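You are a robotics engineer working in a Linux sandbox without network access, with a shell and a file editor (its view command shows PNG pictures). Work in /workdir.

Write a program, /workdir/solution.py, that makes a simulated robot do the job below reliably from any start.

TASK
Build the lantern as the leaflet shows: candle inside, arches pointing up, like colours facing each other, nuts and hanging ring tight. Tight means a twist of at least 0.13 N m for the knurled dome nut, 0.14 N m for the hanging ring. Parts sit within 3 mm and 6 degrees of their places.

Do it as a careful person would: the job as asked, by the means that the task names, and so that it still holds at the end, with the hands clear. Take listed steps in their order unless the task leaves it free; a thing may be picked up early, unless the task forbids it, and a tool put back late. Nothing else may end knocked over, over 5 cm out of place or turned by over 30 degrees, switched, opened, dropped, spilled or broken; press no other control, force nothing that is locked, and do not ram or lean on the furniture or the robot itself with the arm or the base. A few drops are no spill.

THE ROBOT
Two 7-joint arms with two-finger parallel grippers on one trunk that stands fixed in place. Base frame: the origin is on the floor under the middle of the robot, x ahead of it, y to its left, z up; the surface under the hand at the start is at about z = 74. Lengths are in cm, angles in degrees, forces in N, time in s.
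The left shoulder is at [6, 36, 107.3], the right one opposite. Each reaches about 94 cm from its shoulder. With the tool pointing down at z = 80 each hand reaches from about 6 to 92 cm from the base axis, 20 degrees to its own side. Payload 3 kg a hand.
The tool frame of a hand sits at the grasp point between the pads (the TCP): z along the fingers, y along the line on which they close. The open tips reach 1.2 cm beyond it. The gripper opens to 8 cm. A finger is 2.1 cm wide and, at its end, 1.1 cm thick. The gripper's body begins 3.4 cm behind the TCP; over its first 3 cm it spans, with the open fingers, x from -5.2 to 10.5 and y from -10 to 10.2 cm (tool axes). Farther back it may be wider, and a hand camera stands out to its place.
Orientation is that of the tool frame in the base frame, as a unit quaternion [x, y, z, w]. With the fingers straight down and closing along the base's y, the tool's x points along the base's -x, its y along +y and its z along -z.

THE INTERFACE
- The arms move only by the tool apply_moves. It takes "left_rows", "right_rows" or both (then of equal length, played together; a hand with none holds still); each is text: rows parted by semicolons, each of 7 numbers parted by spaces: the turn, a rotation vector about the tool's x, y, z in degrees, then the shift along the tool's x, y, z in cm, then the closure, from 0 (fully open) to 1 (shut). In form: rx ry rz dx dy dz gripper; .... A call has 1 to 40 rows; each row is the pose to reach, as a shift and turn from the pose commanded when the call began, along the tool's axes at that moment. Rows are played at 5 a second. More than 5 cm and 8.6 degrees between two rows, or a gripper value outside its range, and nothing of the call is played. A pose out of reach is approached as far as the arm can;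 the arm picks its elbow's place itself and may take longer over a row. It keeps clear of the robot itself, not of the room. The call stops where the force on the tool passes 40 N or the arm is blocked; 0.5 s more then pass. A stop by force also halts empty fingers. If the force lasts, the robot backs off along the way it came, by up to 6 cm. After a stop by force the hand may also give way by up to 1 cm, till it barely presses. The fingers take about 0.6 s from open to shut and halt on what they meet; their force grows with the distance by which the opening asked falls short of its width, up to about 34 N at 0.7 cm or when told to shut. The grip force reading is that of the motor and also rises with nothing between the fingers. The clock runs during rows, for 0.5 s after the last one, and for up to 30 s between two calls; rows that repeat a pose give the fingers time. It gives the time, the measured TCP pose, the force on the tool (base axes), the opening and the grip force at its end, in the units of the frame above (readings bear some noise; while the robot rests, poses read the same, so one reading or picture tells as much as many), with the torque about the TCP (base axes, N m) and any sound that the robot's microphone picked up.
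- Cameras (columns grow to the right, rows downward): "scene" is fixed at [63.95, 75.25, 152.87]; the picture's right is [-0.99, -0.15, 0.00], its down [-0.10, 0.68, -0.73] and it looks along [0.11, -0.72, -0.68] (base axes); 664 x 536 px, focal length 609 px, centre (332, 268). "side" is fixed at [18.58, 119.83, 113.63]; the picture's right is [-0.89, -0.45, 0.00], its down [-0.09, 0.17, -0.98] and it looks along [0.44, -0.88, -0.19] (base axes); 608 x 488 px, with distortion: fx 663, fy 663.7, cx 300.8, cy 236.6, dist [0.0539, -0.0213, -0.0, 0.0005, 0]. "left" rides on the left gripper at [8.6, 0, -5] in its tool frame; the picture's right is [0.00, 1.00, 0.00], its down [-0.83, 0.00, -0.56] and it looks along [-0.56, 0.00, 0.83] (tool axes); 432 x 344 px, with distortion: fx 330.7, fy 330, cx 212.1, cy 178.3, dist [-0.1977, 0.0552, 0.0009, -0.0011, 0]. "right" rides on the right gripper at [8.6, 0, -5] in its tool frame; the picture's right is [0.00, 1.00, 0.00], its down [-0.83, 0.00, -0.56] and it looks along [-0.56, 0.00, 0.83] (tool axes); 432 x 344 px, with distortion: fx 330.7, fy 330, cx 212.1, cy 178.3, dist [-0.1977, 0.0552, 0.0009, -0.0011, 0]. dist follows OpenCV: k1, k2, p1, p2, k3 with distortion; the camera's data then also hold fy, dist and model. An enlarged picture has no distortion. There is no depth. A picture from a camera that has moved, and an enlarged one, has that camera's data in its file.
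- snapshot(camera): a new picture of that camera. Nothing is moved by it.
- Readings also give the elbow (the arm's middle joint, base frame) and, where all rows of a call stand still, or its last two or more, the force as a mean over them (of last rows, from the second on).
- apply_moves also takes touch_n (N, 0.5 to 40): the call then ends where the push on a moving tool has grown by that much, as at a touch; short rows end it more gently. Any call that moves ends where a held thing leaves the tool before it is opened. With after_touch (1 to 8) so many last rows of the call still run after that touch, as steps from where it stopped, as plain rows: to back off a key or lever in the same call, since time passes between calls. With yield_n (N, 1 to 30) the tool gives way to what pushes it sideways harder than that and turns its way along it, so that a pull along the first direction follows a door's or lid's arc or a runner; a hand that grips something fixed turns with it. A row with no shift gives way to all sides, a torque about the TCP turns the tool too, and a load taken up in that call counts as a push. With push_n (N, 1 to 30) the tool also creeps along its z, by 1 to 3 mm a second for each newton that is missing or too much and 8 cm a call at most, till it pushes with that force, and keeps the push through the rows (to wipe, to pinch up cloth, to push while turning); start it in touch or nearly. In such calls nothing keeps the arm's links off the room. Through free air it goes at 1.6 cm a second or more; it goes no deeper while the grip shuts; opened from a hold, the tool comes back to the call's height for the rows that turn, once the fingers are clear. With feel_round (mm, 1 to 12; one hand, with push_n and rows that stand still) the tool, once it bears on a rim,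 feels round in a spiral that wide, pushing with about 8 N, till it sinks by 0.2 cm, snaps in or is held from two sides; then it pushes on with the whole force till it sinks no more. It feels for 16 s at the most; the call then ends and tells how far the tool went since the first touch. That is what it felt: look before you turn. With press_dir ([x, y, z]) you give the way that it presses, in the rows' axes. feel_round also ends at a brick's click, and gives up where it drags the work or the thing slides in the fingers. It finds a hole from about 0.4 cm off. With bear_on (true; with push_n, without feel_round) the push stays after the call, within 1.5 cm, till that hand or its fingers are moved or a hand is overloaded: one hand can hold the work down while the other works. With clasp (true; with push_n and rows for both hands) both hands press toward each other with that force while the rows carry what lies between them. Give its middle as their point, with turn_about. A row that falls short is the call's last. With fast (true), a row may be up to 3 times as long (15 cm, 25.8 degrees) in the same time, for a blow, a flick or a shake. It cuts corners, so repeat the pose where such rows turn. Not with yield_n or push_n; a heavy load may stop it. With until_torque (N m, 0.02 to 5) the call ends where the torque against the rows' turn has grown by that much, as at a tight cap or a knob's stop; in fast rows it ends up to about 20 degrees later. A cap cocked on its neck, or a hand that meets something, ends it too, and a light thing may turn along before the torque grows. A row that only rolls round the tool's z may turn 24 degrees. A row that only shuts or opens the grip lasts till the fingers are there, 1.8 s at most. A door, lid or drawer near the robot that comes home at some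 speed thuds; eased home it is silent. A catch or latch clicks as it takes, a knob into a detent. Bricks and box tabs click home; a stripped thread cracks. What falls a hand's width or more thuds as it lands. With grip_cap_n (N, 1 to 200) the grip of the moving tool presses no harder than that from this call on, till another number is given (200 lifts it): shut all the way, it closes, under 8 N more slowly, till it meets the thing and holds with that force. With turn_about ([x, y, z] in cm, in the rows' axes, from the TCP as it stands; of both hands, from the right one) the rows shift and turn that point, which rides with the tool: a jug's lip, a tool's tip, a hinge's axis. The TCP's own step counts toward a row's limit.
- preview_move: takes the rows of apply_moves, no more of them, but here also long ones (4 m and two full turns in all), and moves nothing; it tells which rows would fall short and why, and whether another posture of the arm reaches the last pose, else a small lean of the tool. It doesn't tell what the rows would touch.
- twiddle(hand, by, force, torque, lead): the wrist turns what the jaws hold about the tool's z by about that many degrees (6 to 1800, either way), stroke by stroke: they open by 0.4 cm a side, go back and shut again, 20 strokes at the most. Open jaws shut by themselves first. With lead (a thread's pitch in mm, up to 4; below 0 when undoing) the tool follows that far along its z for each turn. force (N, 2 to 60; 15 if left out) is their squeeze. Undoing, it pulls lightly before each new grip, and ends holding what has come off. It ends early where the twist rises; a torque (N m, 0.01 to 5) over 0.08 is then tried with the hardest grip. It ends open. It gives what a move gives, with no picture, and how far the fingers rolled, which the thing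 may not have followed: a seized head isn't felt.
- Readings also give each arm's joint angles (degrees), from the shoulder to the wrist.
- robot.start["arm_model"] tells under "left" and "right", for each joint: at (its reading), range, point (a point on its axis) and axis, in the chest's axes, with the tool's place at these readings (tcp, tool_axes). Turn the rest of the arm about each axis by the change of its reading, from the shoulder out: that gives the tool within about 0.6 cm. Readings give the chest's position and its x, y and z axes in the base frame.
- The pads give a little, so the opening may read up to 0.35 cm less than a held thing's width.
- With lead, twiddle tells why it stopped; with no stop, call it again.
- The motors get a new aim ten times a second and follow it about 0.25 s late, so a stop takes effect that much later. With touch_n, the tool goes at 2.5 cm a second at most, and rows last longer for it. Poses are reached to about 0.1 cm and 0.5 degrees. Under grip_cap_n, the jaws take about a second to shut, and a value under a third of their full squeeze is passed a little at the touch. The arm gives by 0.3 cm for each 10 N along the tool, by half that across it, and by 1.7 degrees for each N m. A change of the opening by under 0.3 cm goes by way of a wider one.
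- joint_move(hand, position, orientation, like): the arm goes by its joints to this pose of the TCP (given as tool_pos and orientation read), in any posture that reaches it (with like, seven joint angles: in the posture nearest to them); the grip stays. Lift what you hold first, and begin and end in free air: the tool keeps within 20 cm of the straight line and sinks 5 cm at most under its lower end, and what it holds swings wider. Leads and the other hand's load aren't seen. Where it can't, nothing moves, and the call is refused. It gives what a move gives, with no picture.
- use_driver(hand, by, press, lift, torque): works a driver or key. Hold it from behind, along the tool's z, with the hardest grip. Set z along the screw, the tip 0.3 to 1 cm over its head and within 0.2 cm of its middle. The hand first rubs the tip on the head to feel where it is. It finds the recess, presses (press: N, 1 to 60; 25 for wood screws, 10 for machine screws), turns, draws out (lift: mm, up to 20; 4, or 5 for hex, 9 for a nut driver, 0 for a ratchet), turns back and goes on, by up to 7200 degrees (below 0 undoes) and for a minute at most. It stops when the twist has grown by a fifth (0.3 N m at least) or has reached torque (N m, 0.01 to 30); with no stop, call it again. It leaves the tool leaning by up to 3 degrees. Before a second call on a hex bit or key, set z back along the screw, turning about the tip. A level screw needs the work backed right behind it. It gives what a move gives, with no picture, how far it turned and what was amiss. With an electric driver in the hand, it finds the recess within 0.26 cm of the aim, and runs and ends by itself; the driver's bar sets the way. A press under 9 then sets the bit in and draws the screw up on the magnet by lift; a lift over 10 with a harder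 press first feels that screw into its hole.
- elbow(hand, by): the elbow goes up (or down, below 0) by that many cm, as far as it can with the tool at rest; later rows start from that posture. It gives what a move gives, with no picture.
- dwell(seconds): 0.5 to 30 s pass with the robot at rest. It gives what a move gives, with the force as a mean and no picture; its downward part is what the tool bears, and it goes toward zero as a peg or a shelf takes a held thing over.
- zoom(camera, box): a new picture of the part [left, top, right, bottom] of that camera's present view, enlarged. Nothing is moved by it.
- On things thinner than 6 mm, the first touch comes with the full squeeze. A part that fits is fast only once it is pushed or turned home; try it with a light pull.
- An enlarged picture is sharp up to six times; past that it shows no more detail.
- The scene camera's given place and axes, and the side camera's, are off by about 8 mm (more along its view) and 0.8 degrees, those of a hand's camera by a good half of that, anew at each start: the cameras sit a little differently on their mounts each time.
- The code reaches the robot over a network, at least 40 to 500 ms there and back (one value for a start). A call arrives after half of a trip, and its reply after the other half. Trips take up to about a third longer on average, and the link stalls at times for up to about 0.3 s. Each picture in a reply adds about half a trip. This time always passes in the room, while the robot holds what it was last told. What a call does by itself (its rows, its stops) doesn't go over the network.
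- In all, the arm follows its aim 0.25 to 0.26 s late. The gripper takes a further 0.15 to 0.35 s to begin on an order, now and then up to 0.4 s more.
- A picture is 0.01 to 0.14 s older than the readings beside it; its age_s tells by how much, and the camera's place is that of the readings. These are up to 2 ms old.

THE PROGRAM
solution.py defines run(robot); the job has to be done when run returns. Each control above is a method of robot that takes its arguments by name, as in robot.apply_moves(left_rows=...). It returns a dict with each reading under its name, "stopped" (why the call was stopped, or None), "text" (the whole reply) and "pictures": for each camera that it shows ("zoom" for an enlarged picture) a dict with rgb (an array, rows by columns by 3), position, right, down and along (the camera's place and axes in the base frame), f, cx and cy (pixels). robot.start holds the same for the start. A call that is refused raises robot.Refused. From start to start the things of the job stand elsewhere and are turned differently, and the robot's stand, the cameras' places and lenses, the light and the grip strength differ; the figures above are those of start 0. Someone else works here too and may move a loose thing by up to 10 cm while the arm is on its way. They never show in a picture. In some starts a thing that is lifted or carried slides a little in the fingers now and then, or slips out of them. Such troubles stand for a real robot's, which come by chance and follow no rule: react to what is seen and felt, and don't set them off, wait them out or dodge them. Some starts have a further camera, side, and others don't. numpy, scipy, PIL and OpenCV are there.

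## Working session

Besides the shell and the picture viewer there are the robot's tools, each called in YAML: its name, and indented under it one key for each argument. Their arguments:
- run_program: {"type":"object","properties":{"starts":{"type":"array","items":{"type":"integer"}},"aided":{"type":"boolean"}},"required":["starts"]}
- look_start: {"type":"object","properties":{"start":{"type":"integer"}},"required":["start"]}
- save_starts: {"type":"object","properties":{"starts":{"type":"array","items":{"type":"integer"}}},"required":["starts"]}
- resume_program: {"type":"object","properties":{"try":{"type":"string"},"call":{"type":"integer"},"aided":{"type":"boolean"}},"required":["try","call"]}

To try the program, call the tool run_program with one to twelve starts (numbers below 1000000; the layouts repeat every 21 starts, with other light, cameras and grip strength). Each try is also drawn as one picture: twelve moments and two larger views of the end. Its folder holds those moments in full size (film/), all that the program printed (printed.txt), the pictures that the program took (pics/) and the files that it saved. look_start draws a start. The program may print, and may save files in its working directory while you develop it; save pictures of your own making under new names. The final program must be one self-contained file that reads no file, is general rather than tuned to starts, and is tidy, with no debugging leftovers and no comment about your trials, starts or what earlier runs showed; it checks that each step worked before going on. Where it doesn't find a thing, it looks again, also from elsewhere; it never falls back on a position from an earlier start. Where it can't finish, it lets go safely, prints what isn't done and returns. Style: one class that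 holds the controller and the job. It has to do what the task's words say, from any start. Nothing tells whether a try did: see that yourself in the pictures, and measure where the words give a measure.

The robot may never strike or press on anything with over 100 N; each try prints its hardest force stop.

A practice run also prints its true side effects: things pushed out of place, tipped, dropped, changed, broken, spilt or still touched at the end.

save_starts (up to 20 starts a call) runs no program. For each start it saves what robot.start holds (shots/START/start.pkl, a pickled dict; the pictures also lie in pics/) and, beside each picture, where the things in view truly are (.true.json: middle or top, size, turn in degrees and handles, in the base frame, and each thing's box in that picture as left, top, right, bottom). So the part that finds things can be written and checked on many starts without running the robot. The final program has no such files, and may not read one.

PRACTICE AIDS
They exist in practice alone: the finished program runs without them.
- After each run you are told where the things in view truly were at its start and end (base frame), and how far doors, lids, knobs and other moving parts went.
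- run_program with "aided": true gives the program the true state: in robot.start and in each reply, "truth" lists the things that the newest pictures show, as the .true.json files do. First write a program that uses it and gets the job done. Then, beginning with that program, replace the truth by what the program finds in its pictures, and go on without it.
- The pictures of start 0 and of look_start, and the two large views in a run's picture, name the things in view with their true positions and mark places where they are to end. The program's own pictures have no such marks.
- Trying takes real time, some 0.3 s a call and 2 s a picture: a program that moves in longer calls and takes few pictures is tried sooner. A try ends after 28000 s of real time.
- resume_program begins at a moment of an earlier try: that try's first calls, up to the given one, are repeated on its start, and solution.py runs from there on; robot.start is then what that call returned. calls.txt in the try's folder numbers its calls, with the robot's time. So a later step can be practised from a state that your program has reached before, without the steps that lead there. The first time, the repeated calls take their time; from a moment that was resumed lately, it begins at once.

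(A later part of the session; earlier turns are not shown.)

```bash
cd /workdir; cat src/a*.py src/b*.py src/c*.py
```

```text
"""Builds the lantern with two arms, guided by their hand cameras and by touch.

Lengths are in cm, angles in degrees. A pose is [x, y, z, yaw, lean x, lean y]: a turn about
the vertical and then a lean that swings the lower end towards (lean x, lean y). A hand's pose
is that of its grasp point, a thing's pose that of the middle of its foot.
"""
from functools import lru_cache
from itertools import chain, islice, product
from types import SimpleNamespace

import cv2
import numpy as np
from numpy.linalg import inv, norm
from scipy.ndimage import gaussian_filter1d
from scipy.optimize import least_squares
from scipy.spatial.transform import Rotation

TABLE = 74.0
SIDE = {"left": 1, "right": -1}
OTHER = {"left": "right", "right": "left"}
DOWN = np.diag([-1.0, 1.0, -1.0])  # the tool's axes at yaw 0 without lean


# ---------------------------------------------------------------- poses

def along(yaw):
    return np.array([np.cos(np.radians(yaw)), np.sin(np.radians(yaw))])


def heading(vector):
    return float(np.degrees(np.arctan2(vector[1], vector[0])))


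def wrap(angle, period=360):
    return (angle + period / 2) % period - period / 2


def make_pose(xy, z, yaw=0.0, lean=(0.0, 0.0)):
    return np.array([xy[0], xy[1], z, yaw, lean[0], lean[1]], float)


def at_height(pose, z):
    return make_pose(pose, z, pose[3], pose[4:])


def attitude(pose):
    c, s = along(pose[3])
    tilt = cv2.Rodrigues(np.radians([pose[5], -pose[4], 0.0]))[0]
    return tilt @ [[c, -s, 0], [s, c, 0], [0, 0, 1]]


def frame(pose):
    matrix = np.eye(4)
    matrix[:3, :3], matrix[:3, 3] = attitude(pose), pose[:3]
    return matrix


def pose_of(matrix, yaw_near):
    down = -matrix[:3, 2]
    lean = np.degrees(np.arccos(np.clip(-down[2], -1, 1))) * along(heading(down))
    yaw = heading(attitude(make_pose((0, 0), 0, 0, lean)).T @ matrix[:3, 0])
    return make_pose(matrix[:2, 3], matrix[2, 3], yaw_near + wrap(yaw - yaw_near), lean)


def compose(outer, inner):
    """The pose that `inner`, given relative to `outer`, has in the room."""
    return pose_of(frame(outer) @ frame(inner), outer[3] + inner[3])


def relative(outer, pose):
    return pose_of(inv(frame(outer)) @ frame(pose), pose[3] - outer[3])


def invert(pose):
    return relative(pose, np.zeros(6))


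def to_room(points, pose):
    return pose[:3] + points @ attitude(pose).T


def to_own(points, pose):
    return (points - pose[:3]) @ attitude(pose)


def backed(pose, distance):
    """The pose moved up along its own axis."""
    return np.r_[to_room(np.array([0, 0, distance]), pose), pose[3:]]


def fallen(pose):
    return norm(pose[4:]) > 2


def lying(pose):
    return norm(pose[4:]) > 25


# ---------------------------------------------------------------- the things
# A thing has a kind, a pose and parts: things that sit on it, with poses relative to it.
# Its solids are rows of [x, y, half length, half width, rounding, bottom, top].
# Its outline is an array of [point, tangent] pairs on the edges that show from a given eye.

PLATE, PILLAR, ROD_TIP, STUD_TIP = 1.6, 10.5, 13.3, 17.1  # heights in the lantern
RODS = [np.array(xy) for xy in ((4.2, 4.2), (-4.2, 4.2), (-4.2, -4.2), (4.2, -4.2))]
PEGS = (-7.8, -2.6, 2.6, 7.8)
SLOTS = (-7.2, -2.4, 2.4, 7.2)


def kind_of(solids, period=0, core=None, width=None, grip=None, squeeze=200, rests=(0,)):
    """period: the turn after which it looks the same, 0 if round. core: radius and height of a
    disc that it covers. width, grip, squeeze: across the fingers, their height on it, their force.
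    rests: the leans at which it can rest on the table."""
    return SimpleNamespace(solids=np.array(solids, float), period=period, core=core,
                           width=width, grip=grip, squeeze=squeeze, rests=rests)


KINDS = {
    "base": kind_of([[0, 0, 5.76, 5.76, 0, 0, PLATE]]
                    + [[*rod, 0, 0, 0.22, 0, ROD_TIP] for rod in RODS], 90, (4.0, PLATE)),
    "roof": kind_of([[0, 0, 5.57, 5.57, 0, 0, 0.3], [0, 0, 0, 0, 2.9, 0, 2.6],
                     [0, 0, 0, 0, 1.2, 0, 5.0]], 90, (4.0, 0.3), 2.4, 3.9),
    "pillar board": kind_of([[0, 0, 11.0, 3.05, 0, 0, 1.4]]
                            + [[x, 0, 0, 0, 0.25, 0, 11.0] for x in PEGS], 180, (2.0, 1.4)),
    "panel rack": kind_of([[0, 0, 4.35, 9.55, 0, 0, 0.8], [0, 0, 4.35, 8.3, 0, 0, 3.0]],
                          180, (3.0, 0.8)),
    "cup": kind_of([[0, 0, 0, 0, 2.1, 0, 2.05]], 0, (1.2, 2.0), 4.2, 2.65, 14, (0, 83, 180)),
    "candle": kind_of([[0, 0, 0, 0, 1.35, 0, 5.0]], 0, (0.8, 5.0), 2.7, 5.0, 16, (0, 90)),
    "ring": kind_of([[0, 0, 0.7, 0, 1.08, 0, 4.6]], 180, (0.2, 1.2), 0.56, 3.5, 200, (0, 104)),
    "nut": kind_of([[0, 0, 0, 0, 0.9, 0, 2.0]], 0, (0.3, 1.2), 1.8, 1.45, 200, (0, 88)),
    "pillar": kind_of([[0, 0, 0.9, 0.9, 0, 0, PILLAR]], 90, None, 1.8, 9.0, 200, (0, 90)),
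    "panel": kind_of([[0, 0, 3.65, 0.15, 0, 0, 10.4]], 180, None, 0.3, 9.0, 200, (90,)),
    "rod": kind_of([[0, 0, 0, 0, 0.22, 0, ROD_TIP]], 0, None, 0.43, 11.3),
}


def thing_of(kind, pose=np.zeros(6), parts=(), red=None):
    """home, seat: where it was taken from, and where in the lantern it is meant to go.
    jaw: the opening that frees it. fast: False while it is loose on its thread."""
    return SimpleNamespace(identity=object(), kind=kind, pose=pose, parts=list(parts), red=red,
                           home=None, seat=None, jaw=None, fast=True)


def solids(thing):
    rows = [KINDS[thing.kind].solids]
    for part in thing.parts:
        own = solids(part) + [*part.pose[:2], 0, 0, 0, part.pose[2], part.pose[2]]
        rows.append(own[:, [0, 1, 3, 2, 4, 5, 6]] if abs(wrap(part.pose[3], 180)) > 45 else own)
    return np.vstack(rows)


def extent(thing):
    first = KINDS[thing.kind].solids[0]
    return norm(first[2:4]) + first[4]


def height_of(thing):
    return solids(thing)[:, 6].max()


def middle_of(thing, pose):
    return backed(pose, height_of(thing) / 2)[:3]


def on_seat(thing, pose, seat):
    """Whether a measured pose is that of a seat. The pillars hide where a panel ends."""
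    error = relative(seat, pose)
    return norm(error[:3] * [0.3 if thing.kind == "panel" else 1, 1, 1]) < 0.3 and norm(error[4:]) < 4


def line(start, end, count):
    way = np.subtract(end, start)
    edges = np.empty((count, 2, 3))
    edges[:, 0] = start + way * (np.arange(count)[:, None] + 0.5) / count
    edges[:, 1] = way / norm(way)
    return edges


def arc(centre, radius, count, middle=0.0, half=180.0):
    c, s = along(middle + half * ((2 * np.arange(count) + 1) / count - 1))
    return np.stack([centre + radius * np.c_[c, s, 0 * c], np.c_[-s, c, 0 * c]], 1)


def flanks(xy, radius, low, high, eye, count):
    """The two sides of an upright cylinder, unless it is seen from nearly straight above."""
    offset = eye[:2] - xy
    if norm(offset) < radius + 0.1 * (eye[2] - high):
        return np.zeros((0, 2, 3))
    half = np.degrees(np.arccos(min(1.0, radius / norm(offset))))
    feet = [xy + radius * along(heading(offset) + side * half) for side in (1, -1)]
    return np.vstack([line([*foot, low], [*foot, high], count) for foot in feet])


def rim(radius, z, eye, count, facing):
    """The end of a cylinder: all of it if it faces the eye, else its near side."""
    return arc([0, 0, z], radius, *((count,) if facing else (count // 2, heading(eye), 60)))


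def dome(centre, radius, eye, count):
    """The outline of the upper part of a ball."""
    way = (eye - centre) / norm(eye - centre)
    side = np.append(along(heading(way) - 90), 0)
    c, s = along(np.linspace(20, 160, count))[:, :, None]
    up = np.cross(side, way)
    return np.stack([centre + radius * (c * side + s * up), c * up - s * side], 1)


def oblong(half_x, half_y, z, count, corner):
    x, y = half_x - corner, half_y - corner
    return np.vstack([line([s * half_x, -y, z], [s * half_x, y, z], count) for s in (1, -1)]
                     + [line([-x, s * half_y, z], [x, s * half_y, z], count) for s in (1, -1)])


def placed(edges, pose):
    edges = edges @ attitude(pose).T
    edges[:, 0] += pose[:3]
    return edges


def fourfold(edges):
    return np.vstack([placed(edges, make_pose((0, 0), 0, 90 * k)) for k in range(4)])


PILLAR_TOP = fourfold(np.vstack(
    [line([0.9, 0.3 * s, PILLAR], [0.9, 0.8 * s, PILLAR], 4) for s in (1, -1)]
    + [line([0.55, 0.215 * s, PILLAR], [0.85, 0.215 * s, PILLAR], 2) for s in (1, -1)]
    + [line([0.495, -0.15, PILLAR], [0.495, 0.15, PILLAR], 2)]))
PILLAR_SIDES = fourfold(np.vstack(
    [line([0.9, y, 0.3], [0.9, y, PILLAR - 0.3], 12) for y in (0.9, 0.215, -0.215)]
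    + [line([0.9, 0.3 * s, 0], [0.9, 0.8 * s, 0], 7) for s in (1, -1)]))
PANEL_TOP = np.vstack([line([-3.5, 0.15 * s, 10.4], [3.5, 0.15 * s, 10.4], 14) for s in (1, -1)]
                      + [line([3.65 * s, -0.08, 10.4], [3.65 * s, 0.08, 10.4], 4) for s in (1, -1)])
PANEL_ENDS = np.vstack([line([x, y, 0.5], [x, y, 10.1], 20)
                        for x, y in product((3.65, -3.65), (0.15, -0.15))]
                       + [line([x, -0.08, 0.05], [x, 0.08, 0.05], 6) for x in (3.6, -3.6)])


ARCH = [(0, 9.05), (1.7, 7.0), (2.0, 6.0), (2.0, 1.5), (0, 1.5)]
PANEL_FACE = np.vstack([line([s * x0, 0.16, z0], [s * x1, 0.16, z1], count) for s in (1, -1)
                        for (x0, z0), (x1, z1), count in zip(ARCH, ARCH[1:], (10, 2, 6, 6))]
                       + [line([-3.5, 0.15, 0], [3.5, 0.15, 0], 14)])


def own_edges(kind, eye, whole):
    """The edges of a kind; without `whole` just those that show where it stands among others."""
    middle, below = np.zeros(2), eye[2] < 0
    if kind == "base":
        return ([oblong(5.76, 5.76, PLATE, 24, 1.0), arc([0, 0, 2.0], 2.25, 16)]
                + [flanks(rod, 0.216, 4.0, 12.0, eye, 9) for rod in RODS]
                + [flanks(rod, 0.216, 12.5, 13.1, eye, 3) for rod in RODS])
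    if kind == "roof":
        return [oblong(5.57, 5.57, 0.3, 24, 0.8), fourfold(arc([*RODS[0], 0.3], 0.305, 10 * whole))]
    if kind == "pillar board":
        return [oblong(11.0, 3.05, 1.4, 45, 0.2)]
    if kind == "panel rack":
        return [oblong(4.35, 9.55, 0.8, 24, 0.2)]
    if kind == "cup":
        return [rim(2.085, 2.06, eye, 48, eye[2] > 2), rim(1.82, 0.05, eye, 40 * whole, below)]
    if kind == "candle":
        return [rim(1.34, 4.98, eye, 32, eye[2] > 5), rim(1.34, 0.03, eye, 32 * whole, below),
                flanks(middle, 1.34, 0.4 if whole else 2.4, 4.7, eye, 12 if whole else 8),
                flanks(middle, 0.07, 5.1, 5.6, eye, 5 * whole)]
    if kind == "pillar":
        return [PILLAR_TOP, PILLAR_SIDES][:1 + whole]
    if kind == "panel":
        face_on = whole and abs(eye[1]) > 0.3 * norm(eye - [0, 0, 5])
        return [PANEL_TOP, PANEL_ENDS, PANEL_FACE * [1, np.sign(eye[1]), 1]][:1 + whole + face_on]
    if kind == "nut":
        return [dome(np.array([0, 0, 1.02]), 0.87, eye, 16), rim(0.87, 1.08, eye, 24, False),
                flanks(middle, 0.87, 0.15, 1.0, eye, 6), rim(0.8, 0.03, eye, 24 * whole, below)]
    c, s = along(np.linspace(-40, 220, 22))  # the ring: both outlines of its hoop, and its foot
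    points, tangents = np.c_[1.49 * c, 0 * c, 2.81 + 1.49 * s], np.c_[-s, 0 * c, c]
    normals = np.cross(tangents, points - eye)
    normals *= 0.28 / norm(normals, axis=1, keepdims=True)
    return [np.stack([points + side * normals, tangents], 1) for side in (1, -1)] + [
        rim(1.08, 0.05, eye, 28, below)]


@lru_cache
def hull(kind):
    """Points all over the surface of a kind."""
    eyes = [np.append(99 * along(yaw), 2) for yaw in range(0, 360, 45)]
    points = np.vstack([edges for eye in eyes for edges in own_edges(kind, eye, True)])[:, 0]
    return points[np.unique(np.rint(points / 0.4), axis=0, return_index=True)[1]]


def resting(thing, lean, turn, roll=0):
    """The pose of a thing that touches the ground at a lean, from the spot under its middle."""
    pose = make_pose((0, 0), 0, turn + 90 + roll, lean * along(turn))
    if lean:
        pose[:3] = -np.append(middle_of(thing, pose)[:2], to_room(hull(thing.kind), pose)[:, 2].min())
    return pose


def postures(thing, propped=False):
    """The ways in which a thing may rest on the table, or lean on other things."""
    shape, poses = KINDS[thing.kind], []
    for lean in range(0, 91 if thing.kind == "pillar" else 181, 15) if propped else shape.rests:
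        if lean % 180:
            turns = np.linspace(0, 360, int(4 + (22 if propped else 44) * along(lean)[1]), endpoint=False)
            rolls = range(0, (propped and shape.period) or 1, 15 if thing.kind == "panel" else 45)
        else:
            turns, rolls = np.arange(0, shape.period or 1, min(15, 40 / extent(thing))), [0]
        poses += [resting(thing, lean, turn, roll) for turn, roll in product(turns, rolls)]
    return np.array(poses)


def unhidden(points, eye, rows):
    """Which points none of the box-shaped solids hides from the eye."""
    rows = rows[rows[:, 4] == 0]
    low = np.c_[rows[:, :2] - rows[:, 2:4], rows[:, 5]] + 0.06
    high = np.c_[rows[:, :2] + rows[:, 2:4], rows[:, 6]] - 0.06
    shares = (np.stack([low, high])[:, None] - points[:, None]) / (eye - points + 1e-9)[:, None]
    enter, leave = shares.min(0).max(2), shares.max(0).min(2)
    return ~((enter < leave) & (leave > 0)).any(1)


def outline(thing, eye, whole=False):
    edges = own_edges(thing.kind, eye, whole)
    edges += [placed(np.vstack(own_edges(part.kind, eye, False)), part.pose)
              for part in thing.parts if part.kind in ("pillar", "panel", "roof")]
    edges = np.vstack(edges)
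    return edges[unhidden(edges[:, 0], eye, solids(thing))]


# ---------------------------------------------------------------- finding things in pictures
# A view holds a picture and its camera. A mount is the error of a hand camera's given place:
# a shift and a turn in its own axes, and a change of height.

def camera_of(view, mount=None):
    mount = view.mount if mount is None else mount
    eye = view.eye + view.axes @ mount[:3] + view.up * mount[6]
    return eye, view.axes @ cv2.Rodrigues(np.radians(mount[3:6]))[0]


def project(view, points, mount=None):
    eye, axes = camera_of(view, mount)
    local = (points - eye) @ axes
    return local[..., :2] / np.maximum(local[..., 2:], 1.0) * view.f + view.centre


def in_picture(view, pixels):
    return ((pixels > 3) & (pixels < np.array(view.rgb.shape[1::-1]) - 4)).all(-1)


def sample(image, pixels):
    pixels = pixels.astype(np.float32)
    return cv2.remap(image, pixels[..., 0], pixels[..., 1], cv2.INTER_LINEAR,
                     borderMode=cv2.BORDER_REPLICATE)


def pixels_per_cm(view, point):
    return view.f / norm(point[:3] - view.eye)


def seen_outline(view, thing, pose):
    """The edges of a thing at a pose that neither it nor the view's other things hide."""
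    eye = camera_of(view)[0]
    edges = outline(thing, to_own(eye, pose), view.whole)
    for other in view.others:
        points = to_own(to_room(edges[:, 0], pose), other.pose)
        edges = edges[unhidden(points, to_own(eye, other.pose), solids(other))]
    return edges


def grid(xs, ys, z):
    return np.stack(np.meshgrid(xs, ys, [z], indexing="ij"), -1).reshape(-1, 3)


def edge_field(view, blur):
    """Per pixel the gradient's direction, doubled and at most 1 long, and a 1 for being there."""
    if blur not in view.fields:
        smooth = cv2.GaussianBlur(view.rgb, (0, 0), blur)
        gradient = cv2.Sobel(smooth, -1, 1, 0) + 1j * cv2.Sobel(smooth, -1, 0, 1)
        field = (gradient ** 2).sum(2) / ((abs(gradient) ** 2).sum(2) + (110 / (blur + 1)) ** 2)
        view.fields[blur] = np.dstack([field.real, field.imag, np.ones(field.shape)]).astype("f4")
    return view.fields[blur]


def scan(views, thing, places, poses, step, stride=1):
    """How well the pictures' edges suit a thing in each of the poses from each of the places."""
    middle = places.mean(0)
    total, count = np.zeros((2, len(poses), len(places)), "f4")
    for view in views:
        field = edge_field(view, max(0.5, round(1.2 * step * pixels_per_cm(view, middle)) / 2))
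        eye, axes = camera_of(view)
        shifts = ((places - middle) @ axes).astype("f4").T[:, :, None]
        for k, pose in enumerate(poses + np.r_[middle, 0, 0, 0]):
            edges = outline(thing, to_own(eye, pose), view.whole)[::stride]
            points, tangents = placed(edges, pose).transpose(1, 0, 2)
            way = np.diff(project(view, np.stack([points, points + 0.01 * tangents])), axis=0)[0] @ [1, 1j]
            across = -way / (way.conj() + 1e-12)
            x, y, z = shifts + ((points - eye) @ axes).astype("f4").T[:, None]
            scale, (cx, cy) = float(view.f) / np.maximum(z, 1), view.centre.astype("f4")
            values = cv2.remap(field, x * scale + cx, y * scale + cy, cv2.INTER_LINEAR)
            total[k] += values[..., 0] @ across.real + values[..., 1] @ across.imag
            count[k] += values[..., 2].sum(1)
    return total / np.maximum(count, 0.7 * len(points) * max(1, len(views) - 1))


def upright(yaws):
    return np.array([make_pose((0, 0), 0, yaw) for yaw in yaws])


def trace(view, edges, reach, mount=None):
    """Looks across each edge for the picture's own: where it is, its normal, whether found."""
    pixels = project(view, edges[:, 0], mount)
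    way = project(view, edges[:, 0] + 0.01 * edges[:, 1], mount) - pixels
    way /= norm(way, axis=1, keepdims=True) + 1e-12
    normal = way[:, ::-1] * [-1, 1]
    steps = np.arange(-reach - 2, reach + 2.01, 0.5)
    across = pixels[:, None] + steps[:, None] * normal[:, None]
    profile = np.mean([sample(view.rgb, across + k * way[:, None]) for k in range(-2, 3)], 0)
    slope = norm(gaussian_filter1d(profile, 1.4, axis=1, order=1), axis=2)
    peaks = (slope >= np.roll(slope, 1, 1)) & (slope >= np.roll(slope, -1, 1)) & (abs(steps) <= reach)
    weight = slope * peaks * np.exp(-0.5 * (steps / reach) ** 2)
    best = np.clip(weight.argmax(1), 1, len(steps) - 2)
    before, top, after = (slope[np.arange(len(best)), best + k] for k in (-1, 0, 1))
    shift = steps[best] + 0.25 * (before - after) / np.minimum(before - 2 * top + after, -1e-6)
    found = (weight.max(1) > 1.2) & in_picture(view, pixels)
    return pixels + shift[:, None] * normal, normal, found


def fit(views, thing, guess, spread, reach=0.25, landmarks=()):
    """Moves the outline onto the pictures' edges. `spread` is how far each value of the pose may
    be off. With landmarks, pairs of a view and known edges, the camera's mount is fitted too.
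    Gives the pose, the share of the outline that was found, and the mount."""
    spread = np.r_[spread, np.array([0.3, 0.3, 1.0, 0.4, 0.4, 0.4, 0.15]) * bool(landmarks)]
    free = spread > 0
    prior = np.r_[guess, views[0].mount]
    state = prior.copy()
    pose, mount = state[:6], state[6:] if landmarks else None

    def misfit(values):
        state[free] = prior[free] + values * spread[free]
        return np.concatenate([
            ((project(view, to_room(edges[:, 0], place), mount) - pixels) * normal).sum(1)[found]
            for (view, edges, place), (pixels, normal, found) in zip(outlines, traces)])

    def softened(values):
        errors = misfit(values) / softness
        return np.r_[softness * np.sign(errors) * np.sqrt(np.log1p(errors ** 2)), 2 * values]

    values = np.zeros(free.sum())
    for share in (1.0, 0.7, 0.45, 0.3, 0.2, 0.1):
        outlines = [(view, seen_outline(view, thing, pose), pose) for view in views]
        outlines = [entry for entry in outlines if len(entry[1])]
        if not outlines:
            return pose, 0.0, mount
        outlines += [(view, edges, np.zeros(6)) for view, edges in landmarks]
        scale = max(pixels_per_cm(view, middle_of(thing, pose)) for view in views)
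        pixels = max(2.0, round(share * reach * scale), round(8 * share) * bool(landmarks))
        traces = [trace(view, placed(edges, place), pixels, mount) for view, edges, place in outlines]
        softness = max(pixels / 6, 0.35)
        values = least_squares(softened, values, ftol=1e-4, max_nfev=20).x
        errors = misfit(values)
    shown = sum(in_picture(view, project(view, to_room(edges[:, 0], place))).sum()
                for view, edges, place in outlines)
    least = 0.4 * sum(len(outline(thing, to_own(view.eye, pose), view.whole)) for view in views)
    return pose, (abs(errors) < max(1.0, 0.03 * scale)).sum() / max(shown, least), mount


def search(views, thing, pose, radius, turn):
    """Looks for a thing round a pose. Gives the pose found and the share of its outline seen."""
    for step in (0.3, 0.08):
        steps = np.arange(-radius, radius + step, step)
        places = pose[:3] + grid(steps, steps, 0)
        pitch = min(turn, 45 * step / extent(thing))
        yaws = pose[3] + (np.arange(-turn, turn + pitch, pitch) if turn else np.zeros(1))
        scores = scan(views, thing, places, upright(yaws), step)
        yaw, place = np.unravel_index(scores.argmax(), scores.shape)
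        pose = make_pose(places[place], pose[2], yaws[yaw])
        radius, turn = 0.4, min(turn, 1.5 * pitch)
    return fit(views, thing, pose, [1, 1, 0.3 * (len(views) == 2), 10 * bool(turn), 0, 0], 0.2)[:2]


def refine(views, thing, guess, reach):
    """As `fit`, for a thing that may have fallen over."""
    turn = 10 * bool(KINDS[thing.kind].period)
    if fallen(guess):
        guess, seen, _ = fit(views, thing, guess, [1, 1, 0.5, turn, 10, 10], reach)
        if fallen(guess):
            return guess, seen
    return fit(views, thing, make_pose(guess, guess[2], guess[3]), [1, 1, 0.2, turn, 0, 0], reach)[:2]


def weigh(views, thing, guess, reach):
    """As `refine`, with a score that clutter earns less easily: edges must run the right way."""
    pose, seen = refine(views, thing, guess, reach)
    return pose, (seen + scan(views, thing, pose[None, :3], pose[None] * [0, 0, 0, 1, 1, 1], 0.06).item()) / 2


def likely_poses(views, thing, places, poses, step, count):
    """Poses, unlike each other, in which a thing at one of the places would suit the pictures."""
    patches = np.unique((places - places.min(0)) // 22, axis=0, return_inverse=True)[1].ravel()
    options, ends, chosen = [], [], []
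    for patch in set(patches):
        part = places[patches == patch]
        scores = scan(views, thing, part, poses, step, 1 + 3 * (len(poses) > 200))
        options += zip(scores.max(1), poses + np.c_[part[scores.argmax(1)], 0 * poses[:, 3:]])
    marks = np.array([[0, 0, 0], [0, 0, height_of(thing)], [extent(thing), 0, 0]])
    for _, pose in sorted(options, key=lambda option: -option[0]):
        own = to_room(marks[:2 + bool(KINDS[thing.kind].period)], pose)
        if all(norm(own - other) > 5 * step for other in ends):
            ends.append(own)
            chosen.append(pose)
        if len(chosen) == count:
            break
    return chosen
```

```bash
cd /workdir; cat src/d*.py src/e*.py
```

```text
def against_table(view):
    """How much warmer and how much brighter than the table each pixel is."""
    pixels = project(view, grid(np.arange(58, 90), np.arange(-45, 45), TABLE))
    table = np.median(sample(view.rgb, pixels[None, in_picture(view, pixels)])[0], 0)
    ratio = np.log((cv2.GaussianBlur(view.rgb, (0, 0), 0.7) + 8) / (table + 8))
    return ratio[..., 0] - ratio[..., 2], ratio.mean(2)


def leaflet_blocks(views):
    """The leaflet's sloping stand as a flight of blocks, from the large pale patch at the back."""
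    places = grid(np.arange(80, 106, 0.5), np.arange(-60, 70, 3.0), TABLE)
    covered = np.zeros(len(places), bool)
    for view in views:
        pale = (against_table(view)[1] > 0.45) & (view.rgb.min(2) > 0.65 * view.rgb.max(2))
        mask = np.zeros(pale.shape, np.uint8)
        for patch in cv2.findContours(pale.astype(np.uint8), cv2.RETR_EXTERNAL,
                                      cv2.CHAIN_APPROX_SIMPLE)[0]:
            if patch[:, 0, 1].min() == 0 and cv2.contourArea(patch) > 100:
                cv2.fillConvexPoly(mask, cv2.convexHull(patch), 1)
        pixels = project(view, places)
        covered |= (sample(mask, pixels[None])[0] > 0) & in_picture(view, pixels)
    rows = [[places[covered & (places[:, 1] == y), 0].min() + back + 10, y, 0, 10.3, 1.7, 0,
             TABLE + 1.5 * back + 4] for y in set(places[covered, 1]) for back in range(0, 18, 3)]
    return np.array(rows).reshape(-1, 7)


def unexplained(view, blocks):
    """The pixels that show neither the bare table nor one of the blocks."""
    warmth, brightness = against_table(view)
    mask = ((warmth > 0.3) | (brightness > 0.55)).astype(np.uint8)
    mask = cv2.morphologyEx(mask, cv2.MORPH_CLOSE, np.ones((3, 3), np.uint8))
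    for x, y, yaw, half_x, half_y, rounding, top in blocks:
        ways = along(np.arange(22.5, 360, 45)).T
        border = np.sign(ways) * [half_x, half_y] + ways * (rounding + 0.4)
        corners = np.vstack([np.c_[border, np.full(8, z)] for z in (TABLE, top)])
        pixels = project(view, to_room(corners, make_pose((x, y), 0, yaw)))
        cv2.fillConvexPoly(mask, cv2.convexHull(np.rint(pixels).astype(np.int32)), 0)
    return mask


def occupied(views, places, heights):
    """Over which places something other than the table shows in all views, at one of the heights."""
    points = places + np.array([[[0, 0, height]] for height in heights])
    covered, shown = np.ones(points.shape[:2], bool), 0
    for view in views:
        warmth, brightness = against_table(view)
        mask = (warmth > 0.2) | (brightness > 0.5) | (brightness < -0.35)
        mask = cv2.dilate(mask.astype(np.uint8), np.ones((7, 7)))
        pixels = project(view, points)
        inside = in_picture(view, pixels)
        covered[inside] &= mask[tuple(pixels[inside, ::-1].astype(int).T)] > 0
        shown = shown + inside
    return (covered & (shown > 1)).any(0)


def find(views, thing, count, taken):
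    """The likeliest poses of such a thing on the table, outside the blocks in `taken`."""
    shape = KINDS[thing.kind]
    radius, height = shape.core
    step = 0.4 if radius >= 2 else 0.2
    places = grid(np.arange(55, 98, step), np.arange(-55, 60, step), TABLE)
    covered, alone = np.zeros((2, len(places)))
    for view in views:
        mask, scale = unexplained(view, taken), pixels_per_cm(view, np.append(view.eye[:2], TABLE))
        span = np.arange(-int(scale * extent(thing)) - 12, int(scale * extent(thing)) + 13) / scale
        round_it = (abs(np.hypot(span, span[:, None]) - extent(thing) - 0.9) < 0.5).astype("f4")
        crowded = cv2.filter2D(mask.astype("f4"), -1, round_it / round_it.sum())
        pixels = project(view, places + [0, 0, height])
        inside = in_picture(view, pixels)
        at = tuple(pixels[inside, ::-1].astype(int).T)
        hit = cv2.distanceTransform(mask, cv2.DIST_L2, 5)[at] > radius * scale
        covered[inside] += hit
        alone[inside] += hit * (1 - crowded[at])
    alone = (alone / np.maximum(covered, 1))[covered > 0]
    places = places[covered > 0]
    yaws = np.arange(0, shape.period or 1, min(15, 30 / extent(thing)))
    patches = np.unique(places[:, :2] // 20, axis=0, return_inverse=True)[1].ravel()
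    scores, best_yaws = np.zeros((2, len(places)))
    for patch in set(patches):
        part = patches == patch
        table = scan(views, thing, places[part], upright(yaws), step)
        scores[part], best_yaws[part] = table.max(0), yaws[table.argmax(0)]
    scores *= alone ** (3 if thing.kind == "nut" else 0.7)  # the ring's foot looks like a nut
    results = []
    while len(results) < count and scores.max(initial=0) > 0.2:
        best = scores.argmax()
        results.append(make_pose(places[best], TABLE, best_yaws[best]))
        scores[norm(places - places[best], axis=1) < extent(thing) + 1.2] = 0
    return results


# ---------------------------------------------------------------- room and reach for the arms
# Blocks are the solids as they stand in the room: [x, y, yaw, half length, half width,
# rounding, top]. Hand and wrist are balls of [x, y, z, radius], the hand's in the tool's axes.

HAND = np.array([[0, -5.3, -8, 5.3], [0, 5.3, -8, 4.8], [0, 0, -8, 4.2], [0, -2.5, -7.6, 4.3],
                 [0, 2.5, -7.6, 4.3], [0, 8.4, -5.2, 1.9], [0, -8.4, -5.2, 1.9], [0, 0, -6, 2.7],
                 [0, 8.4, -9, 2.5], [-4, 0, -6, 1.9], [-4, 0, -8.5, 1.9], [9, 0, -7, 2.7],
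                 [5.5, 0, -9.5, 1.8], [0, 0, -13, 5.5], [0, 0, -18, 5.2], [0, 0, -23, 5.5]])
FINGER = np.array([[0.5, 0.55, 0.65, 0.55], [-0.5, 0.55, 0.65, 0.55], [0, 0.6, -0.4, 1.0],
                   [0, 1.3, -2.3, 1.3]])
FULL_STRETCH = 71.4  # of upper arm and forearm, with a little in hand
FLAT = ("pillar", "panel")
APPROACH = 2.5  # the last stretch to a fallen thing goes along the fingers


def blocks_of(thing, pose=None):
    pose = thing.pose if pose is None else pose
    if fallen(pose):
        points = to_room(hull(thing.kind), pose)
        return np.c_[points[:, :2], np.tile([0, 0, 0, 0.2], (len(points), 1)), points[:, 2]]
    rows = solids(thing)
    xy = pose[:2] + rows[:, :2] @ attitude(pose)[:2, :2].T
    return np.c_[xy, np.full(len(rows), pose[3]), rows[:, 2:5], pose[2] + rows[:, 6]]


def post(xy, radius, height):
    return np.array([[xy[0], xy[1], 0, 0, 0, radius, TABLE + height]])


def gaps(points, blocks):
    """How far each point lies beside each block, seen from above."""
    c, s = along(blocks[:, 2])
    x, y = points[:, :1] - blocks[:, 0], points[:, 1:2] - blocks[:, 1]
    return np.hypot(np.maximum(abs(c * x + s * y) - blocks[:, 3], 0),
                    np.maximum(abs(c * y - s * x) - blocks[:, 4], 0)) - blocks[:, 5]


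def distances(points, blocks):
    beside, above = gaps(points, blocks), points[:, 2:3] - blocks[:, 6]
    return np.hypot(np.maximum(beside, 0), np.maximum(above, 0)).min(1, initial=99)


def shoulder(hand):
    return np.array([6, 36 * SIDE[hand], 107.3])


def azimuth(hand, point):
    return heading(point[:2] - shoulder(hand)[:2])


def easy_yaw(hand, point):
    """The yaw at which the last joint is midway between its stops."""
    return azimuth(hand, point) - 45 * SIDE[hand]


def wrist(hand, pose):
    """Where the forearm ends, as seen from the shoulder."""
    up = attitude(pose)[:, 2]
    way = pose[:3] + 20.7 * up - shoulder(hand)
    across = way - (way @ up) * up
    return way - 8.8 * across / norm(across)


def roll_room(hand, pose):
    """How far the last joint is from the nearer of its stops."""
    return 164 - abs(pose[3] - easy_yaw(hand, pose))


def reachable(hand, pose):
    return norm(wrist(hand, pose)) < FULL_STRETCH and roll_room(hand, pose) > 22


def usable(hand, pose):
    """Whether the hand reaches a pose, and the carrying height above it."""
    return reachable(hand, pose) and reachable(hand, at_height(pose, TABLE + 25))


def tool_for(hand, pose, offset):
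    """Where the tool must be for a thing held at `offset` to be at a pose."""
    matrix = frame(pose) @ inv(frame(offset))
    return pose_of(matrix, easy_yaw(hand, matrix[:3, 3]))


def lowest_tip(pose, jaw):
    tips = np.array([[x, y, -1.2] for x in (-1.05, 1.05) for y in (-jaw / 2 - 1.1, jaw / 2 + 1.1)])
    return to_room(tips, pose)[:, 2].min()


def hand_balls(pose, jaw):
    fingers = FINGER + [0, jaw / 2, 0, 0]
    balls = np.vstack([fingers, fingers * [1, -1, 1, 1], HAND])
    balls[:, :3] = to_room(balls[:, :3] @ DOWN, pose)
    return balls


def room_between(balls, points, radii=0):
    return (norm(balls[:, None, :3] - points, axis=2) - balls[:, 3:] - radii).min()


def arm_balls(hand, pose, jaw):
    way = wrist(hand, pose)
    inward = np.append(along(heading(way) - 90 * SIDE[hand]), 0)
    bend = np.arccos(np.clip((way @ way + 39.3 ** 2 - 32.7 ** 2) / (2 * 39.3 * norm(way)), -1, 1))
    rise = np.arcsin(-way[2] / norm(way)) + bend
    back = np.append(-np.cos(rise) * along(heading(way)), np.sin(rise))
    arm = [[*(shoulder(hand) + way + a * back + b * inward), 5.3]
           for a, b in ((0, 0), (0, 4), (0, 8), (6, 3), (6, 7), (12, 5), (18, 2), (25, 0))]
    return np.vstack([hand_balls(pose, jaw), arm])


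def clearance(hand, pose, jaw, blocks):
    """The room round the arm at a pose, and so also on its way straight down to it.
    The room beside the fingers counts double."""
    balls = arm_balls(hand, pose, jaw)
    room = distances(balls, blocks) - balls[:, 3]
    fingers = 2 * len(FINGER)
    return min(2 * room[:fingers].min(), room[fingers:].min(),
               (balls[fingers:, 2] - balls[fingers:, 3]).min() - TABLE)


def opening(kind):
    return {"ring": 4.8, "roof": 4.6, "cup": 5.8}.get(kind, KINDS[kind].width + 1.6)


def grasp_of(hand, tool, pose, jaw, room, cost):
    """A way to grip a thing at a pose. The cost grows with lean, lack of room, and stretch."""
    cost += (norm(tool[4:]) / 6 - min(room, 2.5) - roll_room(hand, tool) / 200
             + max(0, norm(wrist(hand, tool)) - 68) / 2)
    return SimpleNamespace(hand=hand, tool=tool, offset=relative(tool, pose), jaw=jaw, cost=cost)


def surroundings(blocks, pose, floor):
    """The blocks near a pose. The finger tips may touch those that are no higher than a floor."""
    blocks = blocks[gaps(pose[None], blocks)[0] < 40]
    return blocks - np.outer(blocks[:, 6] < floor + 0.3, [0, 0, 0, 0, 0, 0, 0.6])


def grip_heights(kind):
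    """A deep grip holds best; a tall thing can also be taken nearer its top."""
    return [KINDS[kind].grip + higher for higher in (0, 0.8)[:1 + (kind in FLAT)]]


def grasps(kind, pose, hands, blocks, leans):
    """The free ways to grip a standing thing, the best first.
    An upright hand takes the ring flat; a leaning one takes it as it can."""
    blocks, options = surroundings(blocks, pose, pose[2]), []
    for hand, lean, grip in product(hands, leans, grip_heights(kind)):
        pitch = {"pillar": 90, "panel": 180, "roof": 45, "ring": 10 if lean else 180}.get(kind, 15)
        middle, (c, s) = easy_yaw(hand, pose), along(lean)
        for turn, sign in product(range(0, 360, pitch), (1, -1) if lean else (1,)):
            yaw = middle + wrap(pose[3] + turn - middle)
            askew = abs(wrap(turn, 180)) * (kind == "ring")
            height = max(grip - 0.3 * (askew > 25), 0.22 + 1.2 * c + 1.05 * s)
            tool = make_pose(pose, pose[2] + height, yaw, sign * lean * along(yaw))
            room = clearance(hand, tool, opening(kind), blocks) if usable(hand, tool) else 0
            if room > 0.8:
                cost = min(askew, 115 - askew) / 20 + 2 * (grip - KINDS[kind].grip)
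                options.append(grasp_of(hand, tool, pose, opening(kind), room, cost))
    return sorted(options, key=lambda grasp: grasp.cost)


def pinches(kind, pose):
    """Where a fallen thing can be gripped, in its own axes: point, closing direction, width."""
    x, y, z = np.eye(3)
    if kind == "panel":
        return ([(height * z, x, 7.3) for height in (2.5, 4.5, 6.0)]
                + [(height * z, y, 0.3) for height in (0.7, 9.7)]
                + [(side * x + height * z, y, 0.3) for side in (-2.95, 2.95) for height in (2.5, 5)])
    if kind == "pillar":
        return [(height * z, way, 1.8) for height in (3.0, 5.25, 9.8) for way in (x, y)]
    height, width = {"nut": (1.25, 1.8), "candle": (1.4, 2.7), "cup": (1.0, 4.2), "ring": (0.45, 2.2)}[kind]
    up = attitude(pose)[2]
    ways = [np.append(along(heading(up) + turn), 0) for turn in range(0, 180, 30)]
    return ([(height * z, way, width) for way in ways if abs(way @ up) < 0.2]
            + [(0.95 * z, z, 1.9)] * (kind == "nut"))


def approach_room(hand, tool, jaw, body, blocks):
    """The room round a hand that comes at a fallen thing, whose surface is `body`."""
    if not usable(hand, tool) or room_between(hand_balls(tool, jaw)[2 * len(FINGER):], body) < 0.5:
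        return 0
    return min(clearance(hand, backed(tool, out), jaw, blocks) for out in (0, APPROACH))


def fallen_grasps(thing, hands, blocks):
    """The free ways to grip a thing that lies or leans, the best first."""
    body = to_room(hull(thing.kind), thing.pose)
    floor = floor_under(body)
    blocks, options = surroundings(blocks, thing.pose, floor), []
    ends = [np.zeros(6)] + [make_pose((0, 0), PILLAR, 0, (180, 0))] * (thing.kind == "pillar")
    for pose in [compose(thing.pose, end) for end in ends] if thing.kind != "roof" else []:
        for (point, way, width), sign, turn, hand in product(
                pinches(thing.kind, pose), (1, -1), range(0, 360, 15), hands):
            own, jaw = np.eye(4), min(8, width + 1.6)
            first = np.eye(3)[0 if way[2] else 2]
            back = along(turn) @ [first, np.cross(way, first)]
            if attitude(pose)[2] @ back < 0.6:
                continue
            own[:3] = np.c_[np.cross(sign * way, back), sign * way, back, point]
            tool = tool_for(hand, pose, pose_of(inv(own), 0))
            tool[2] += max(0, floor + 0.05 - lowest_tip(tool, jaw))
            aside, _, depth = abs(to_own(to_room(point, pose), tool))
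            room = approach_room(hand, tool, jaw, body, blocks) if aside < 0.8 and depth < 1.22 else 0
            if room > 0.4:
                options.append(grasp_of(hand, tool, pose, jaw, room, 2 * (width < 1)))
    return sorted(options, key=lambda grasp: grasp.cost)


def floor_under(body):
    return body[:, 2].min() if body[:, 2].min() > TABLE + 0.2 else TABLE


def rough_holds(thing, hands, blocks):
    """Ways to take a fallen thing along anyhow, the best first: with the shut fingers pressed on
    a flat one, or with the fingers round another from any side."""
    body, flat = to_room(hull(thing.kind), thing.pose), thing.kind in FLAT
    floor = floor_under(body)
    blocks, options = surroundings(blocks, thing.pose, floor), []
    middle = middle_of(thing, thing.pose)
    points = to_room(np.array([[x, 0, z] for z in (1.5, 5.2, 8.9)
                               for x in (0, 2.3, -2.3)[:1 + 2 * (thing.kind == "panel")]]), thing.pose)
    for point, hand, turn, lean in product(points if flat else [middle], hands,
                                           range(-135, 136, 15), (0, 14, -14, 28, -28, 42, -42)):
        yaw = easy_yaw(hand, point) + turn
        tool = make_pose(point, point[2], yaw, lean * along(yaw))
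        if flat:
            jaw = 0
            tool[:3] += [0, 0, KINDS[thing.kind].width / 2] + attitude(tool) @ [0.9 * np.sign(lean), 0, 1.2]
        else:
            across = to_own(body, tool)[:, 1]
            jaw = min(8, np.ptp(across) + 1.3)
            tool[:3] += attitude(tool)[:, 1] * (across.min() + across.max()) / 2
            tool[2] += max(0, floor + 0.05 - lowest_tip(tool, jaw))
        room = approach_room(hand, tool, jaw, body, blocks)
        if room > 0.4:
            options.append(grasp_of(hand, tool, thing.pose, jaw, room, norm(point - middle) / 4))
    return sorted(options, key=lambda grasp: grasp.cost)


def meeting(giver, kind, offset, jaw):
    """The poses of both hands at which the other one takes a held thing by its top, or None."""
    taker, side, options = OTHER[giver], SIDE[giver], []
    for lean, yaw, grip in product((90, 60, 30), (-90, 0, 90), grip_heights(kind)):
        given = make_pose((58, 10 * side), TABLE + 30, yaw * side, (0, -lean * side))
        pose = compose(given, offset)
        aslant = max(0, -side * pose[5]) + abs(pose[4])
        for turn in range(0, 360, KINDS[kind].period or 15) if aslant < 35 else []:
            held = make_pose((0, 0), -grip, turn)
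            taken = tool_for(taker, pose, held)
            others = hand_balls(taken, opening(kind) + 1)
            room = room_between(hand_balls(given, jaw), others[:, :3], others[:, 3])
            if room > 0.2 and reachable(taker, taken):
                cost = norm(taken[4:]) + lean / 2 + aslant - 20 * min(room, 2) + 10 * grip
                options.append((cost - roll_room(taker, taken) / 10, given, held))
    return min(options, key=lambda option: option[0])[1:] if options else None


def rights(kind, grasp):
    """Whether a fallen thing in this grip can be set upright. A nut is too small to be passed on:
    the hand has to lean with it, which it can do less far towards its camera."""
    if kind == "nut":
        return -46 < grasp.offset[4] < 64 and abs(grasp.offset[5]) < 10
    return bool(meeting(grasp.hand, kind, grasp.offset, grasp.jaw))
```

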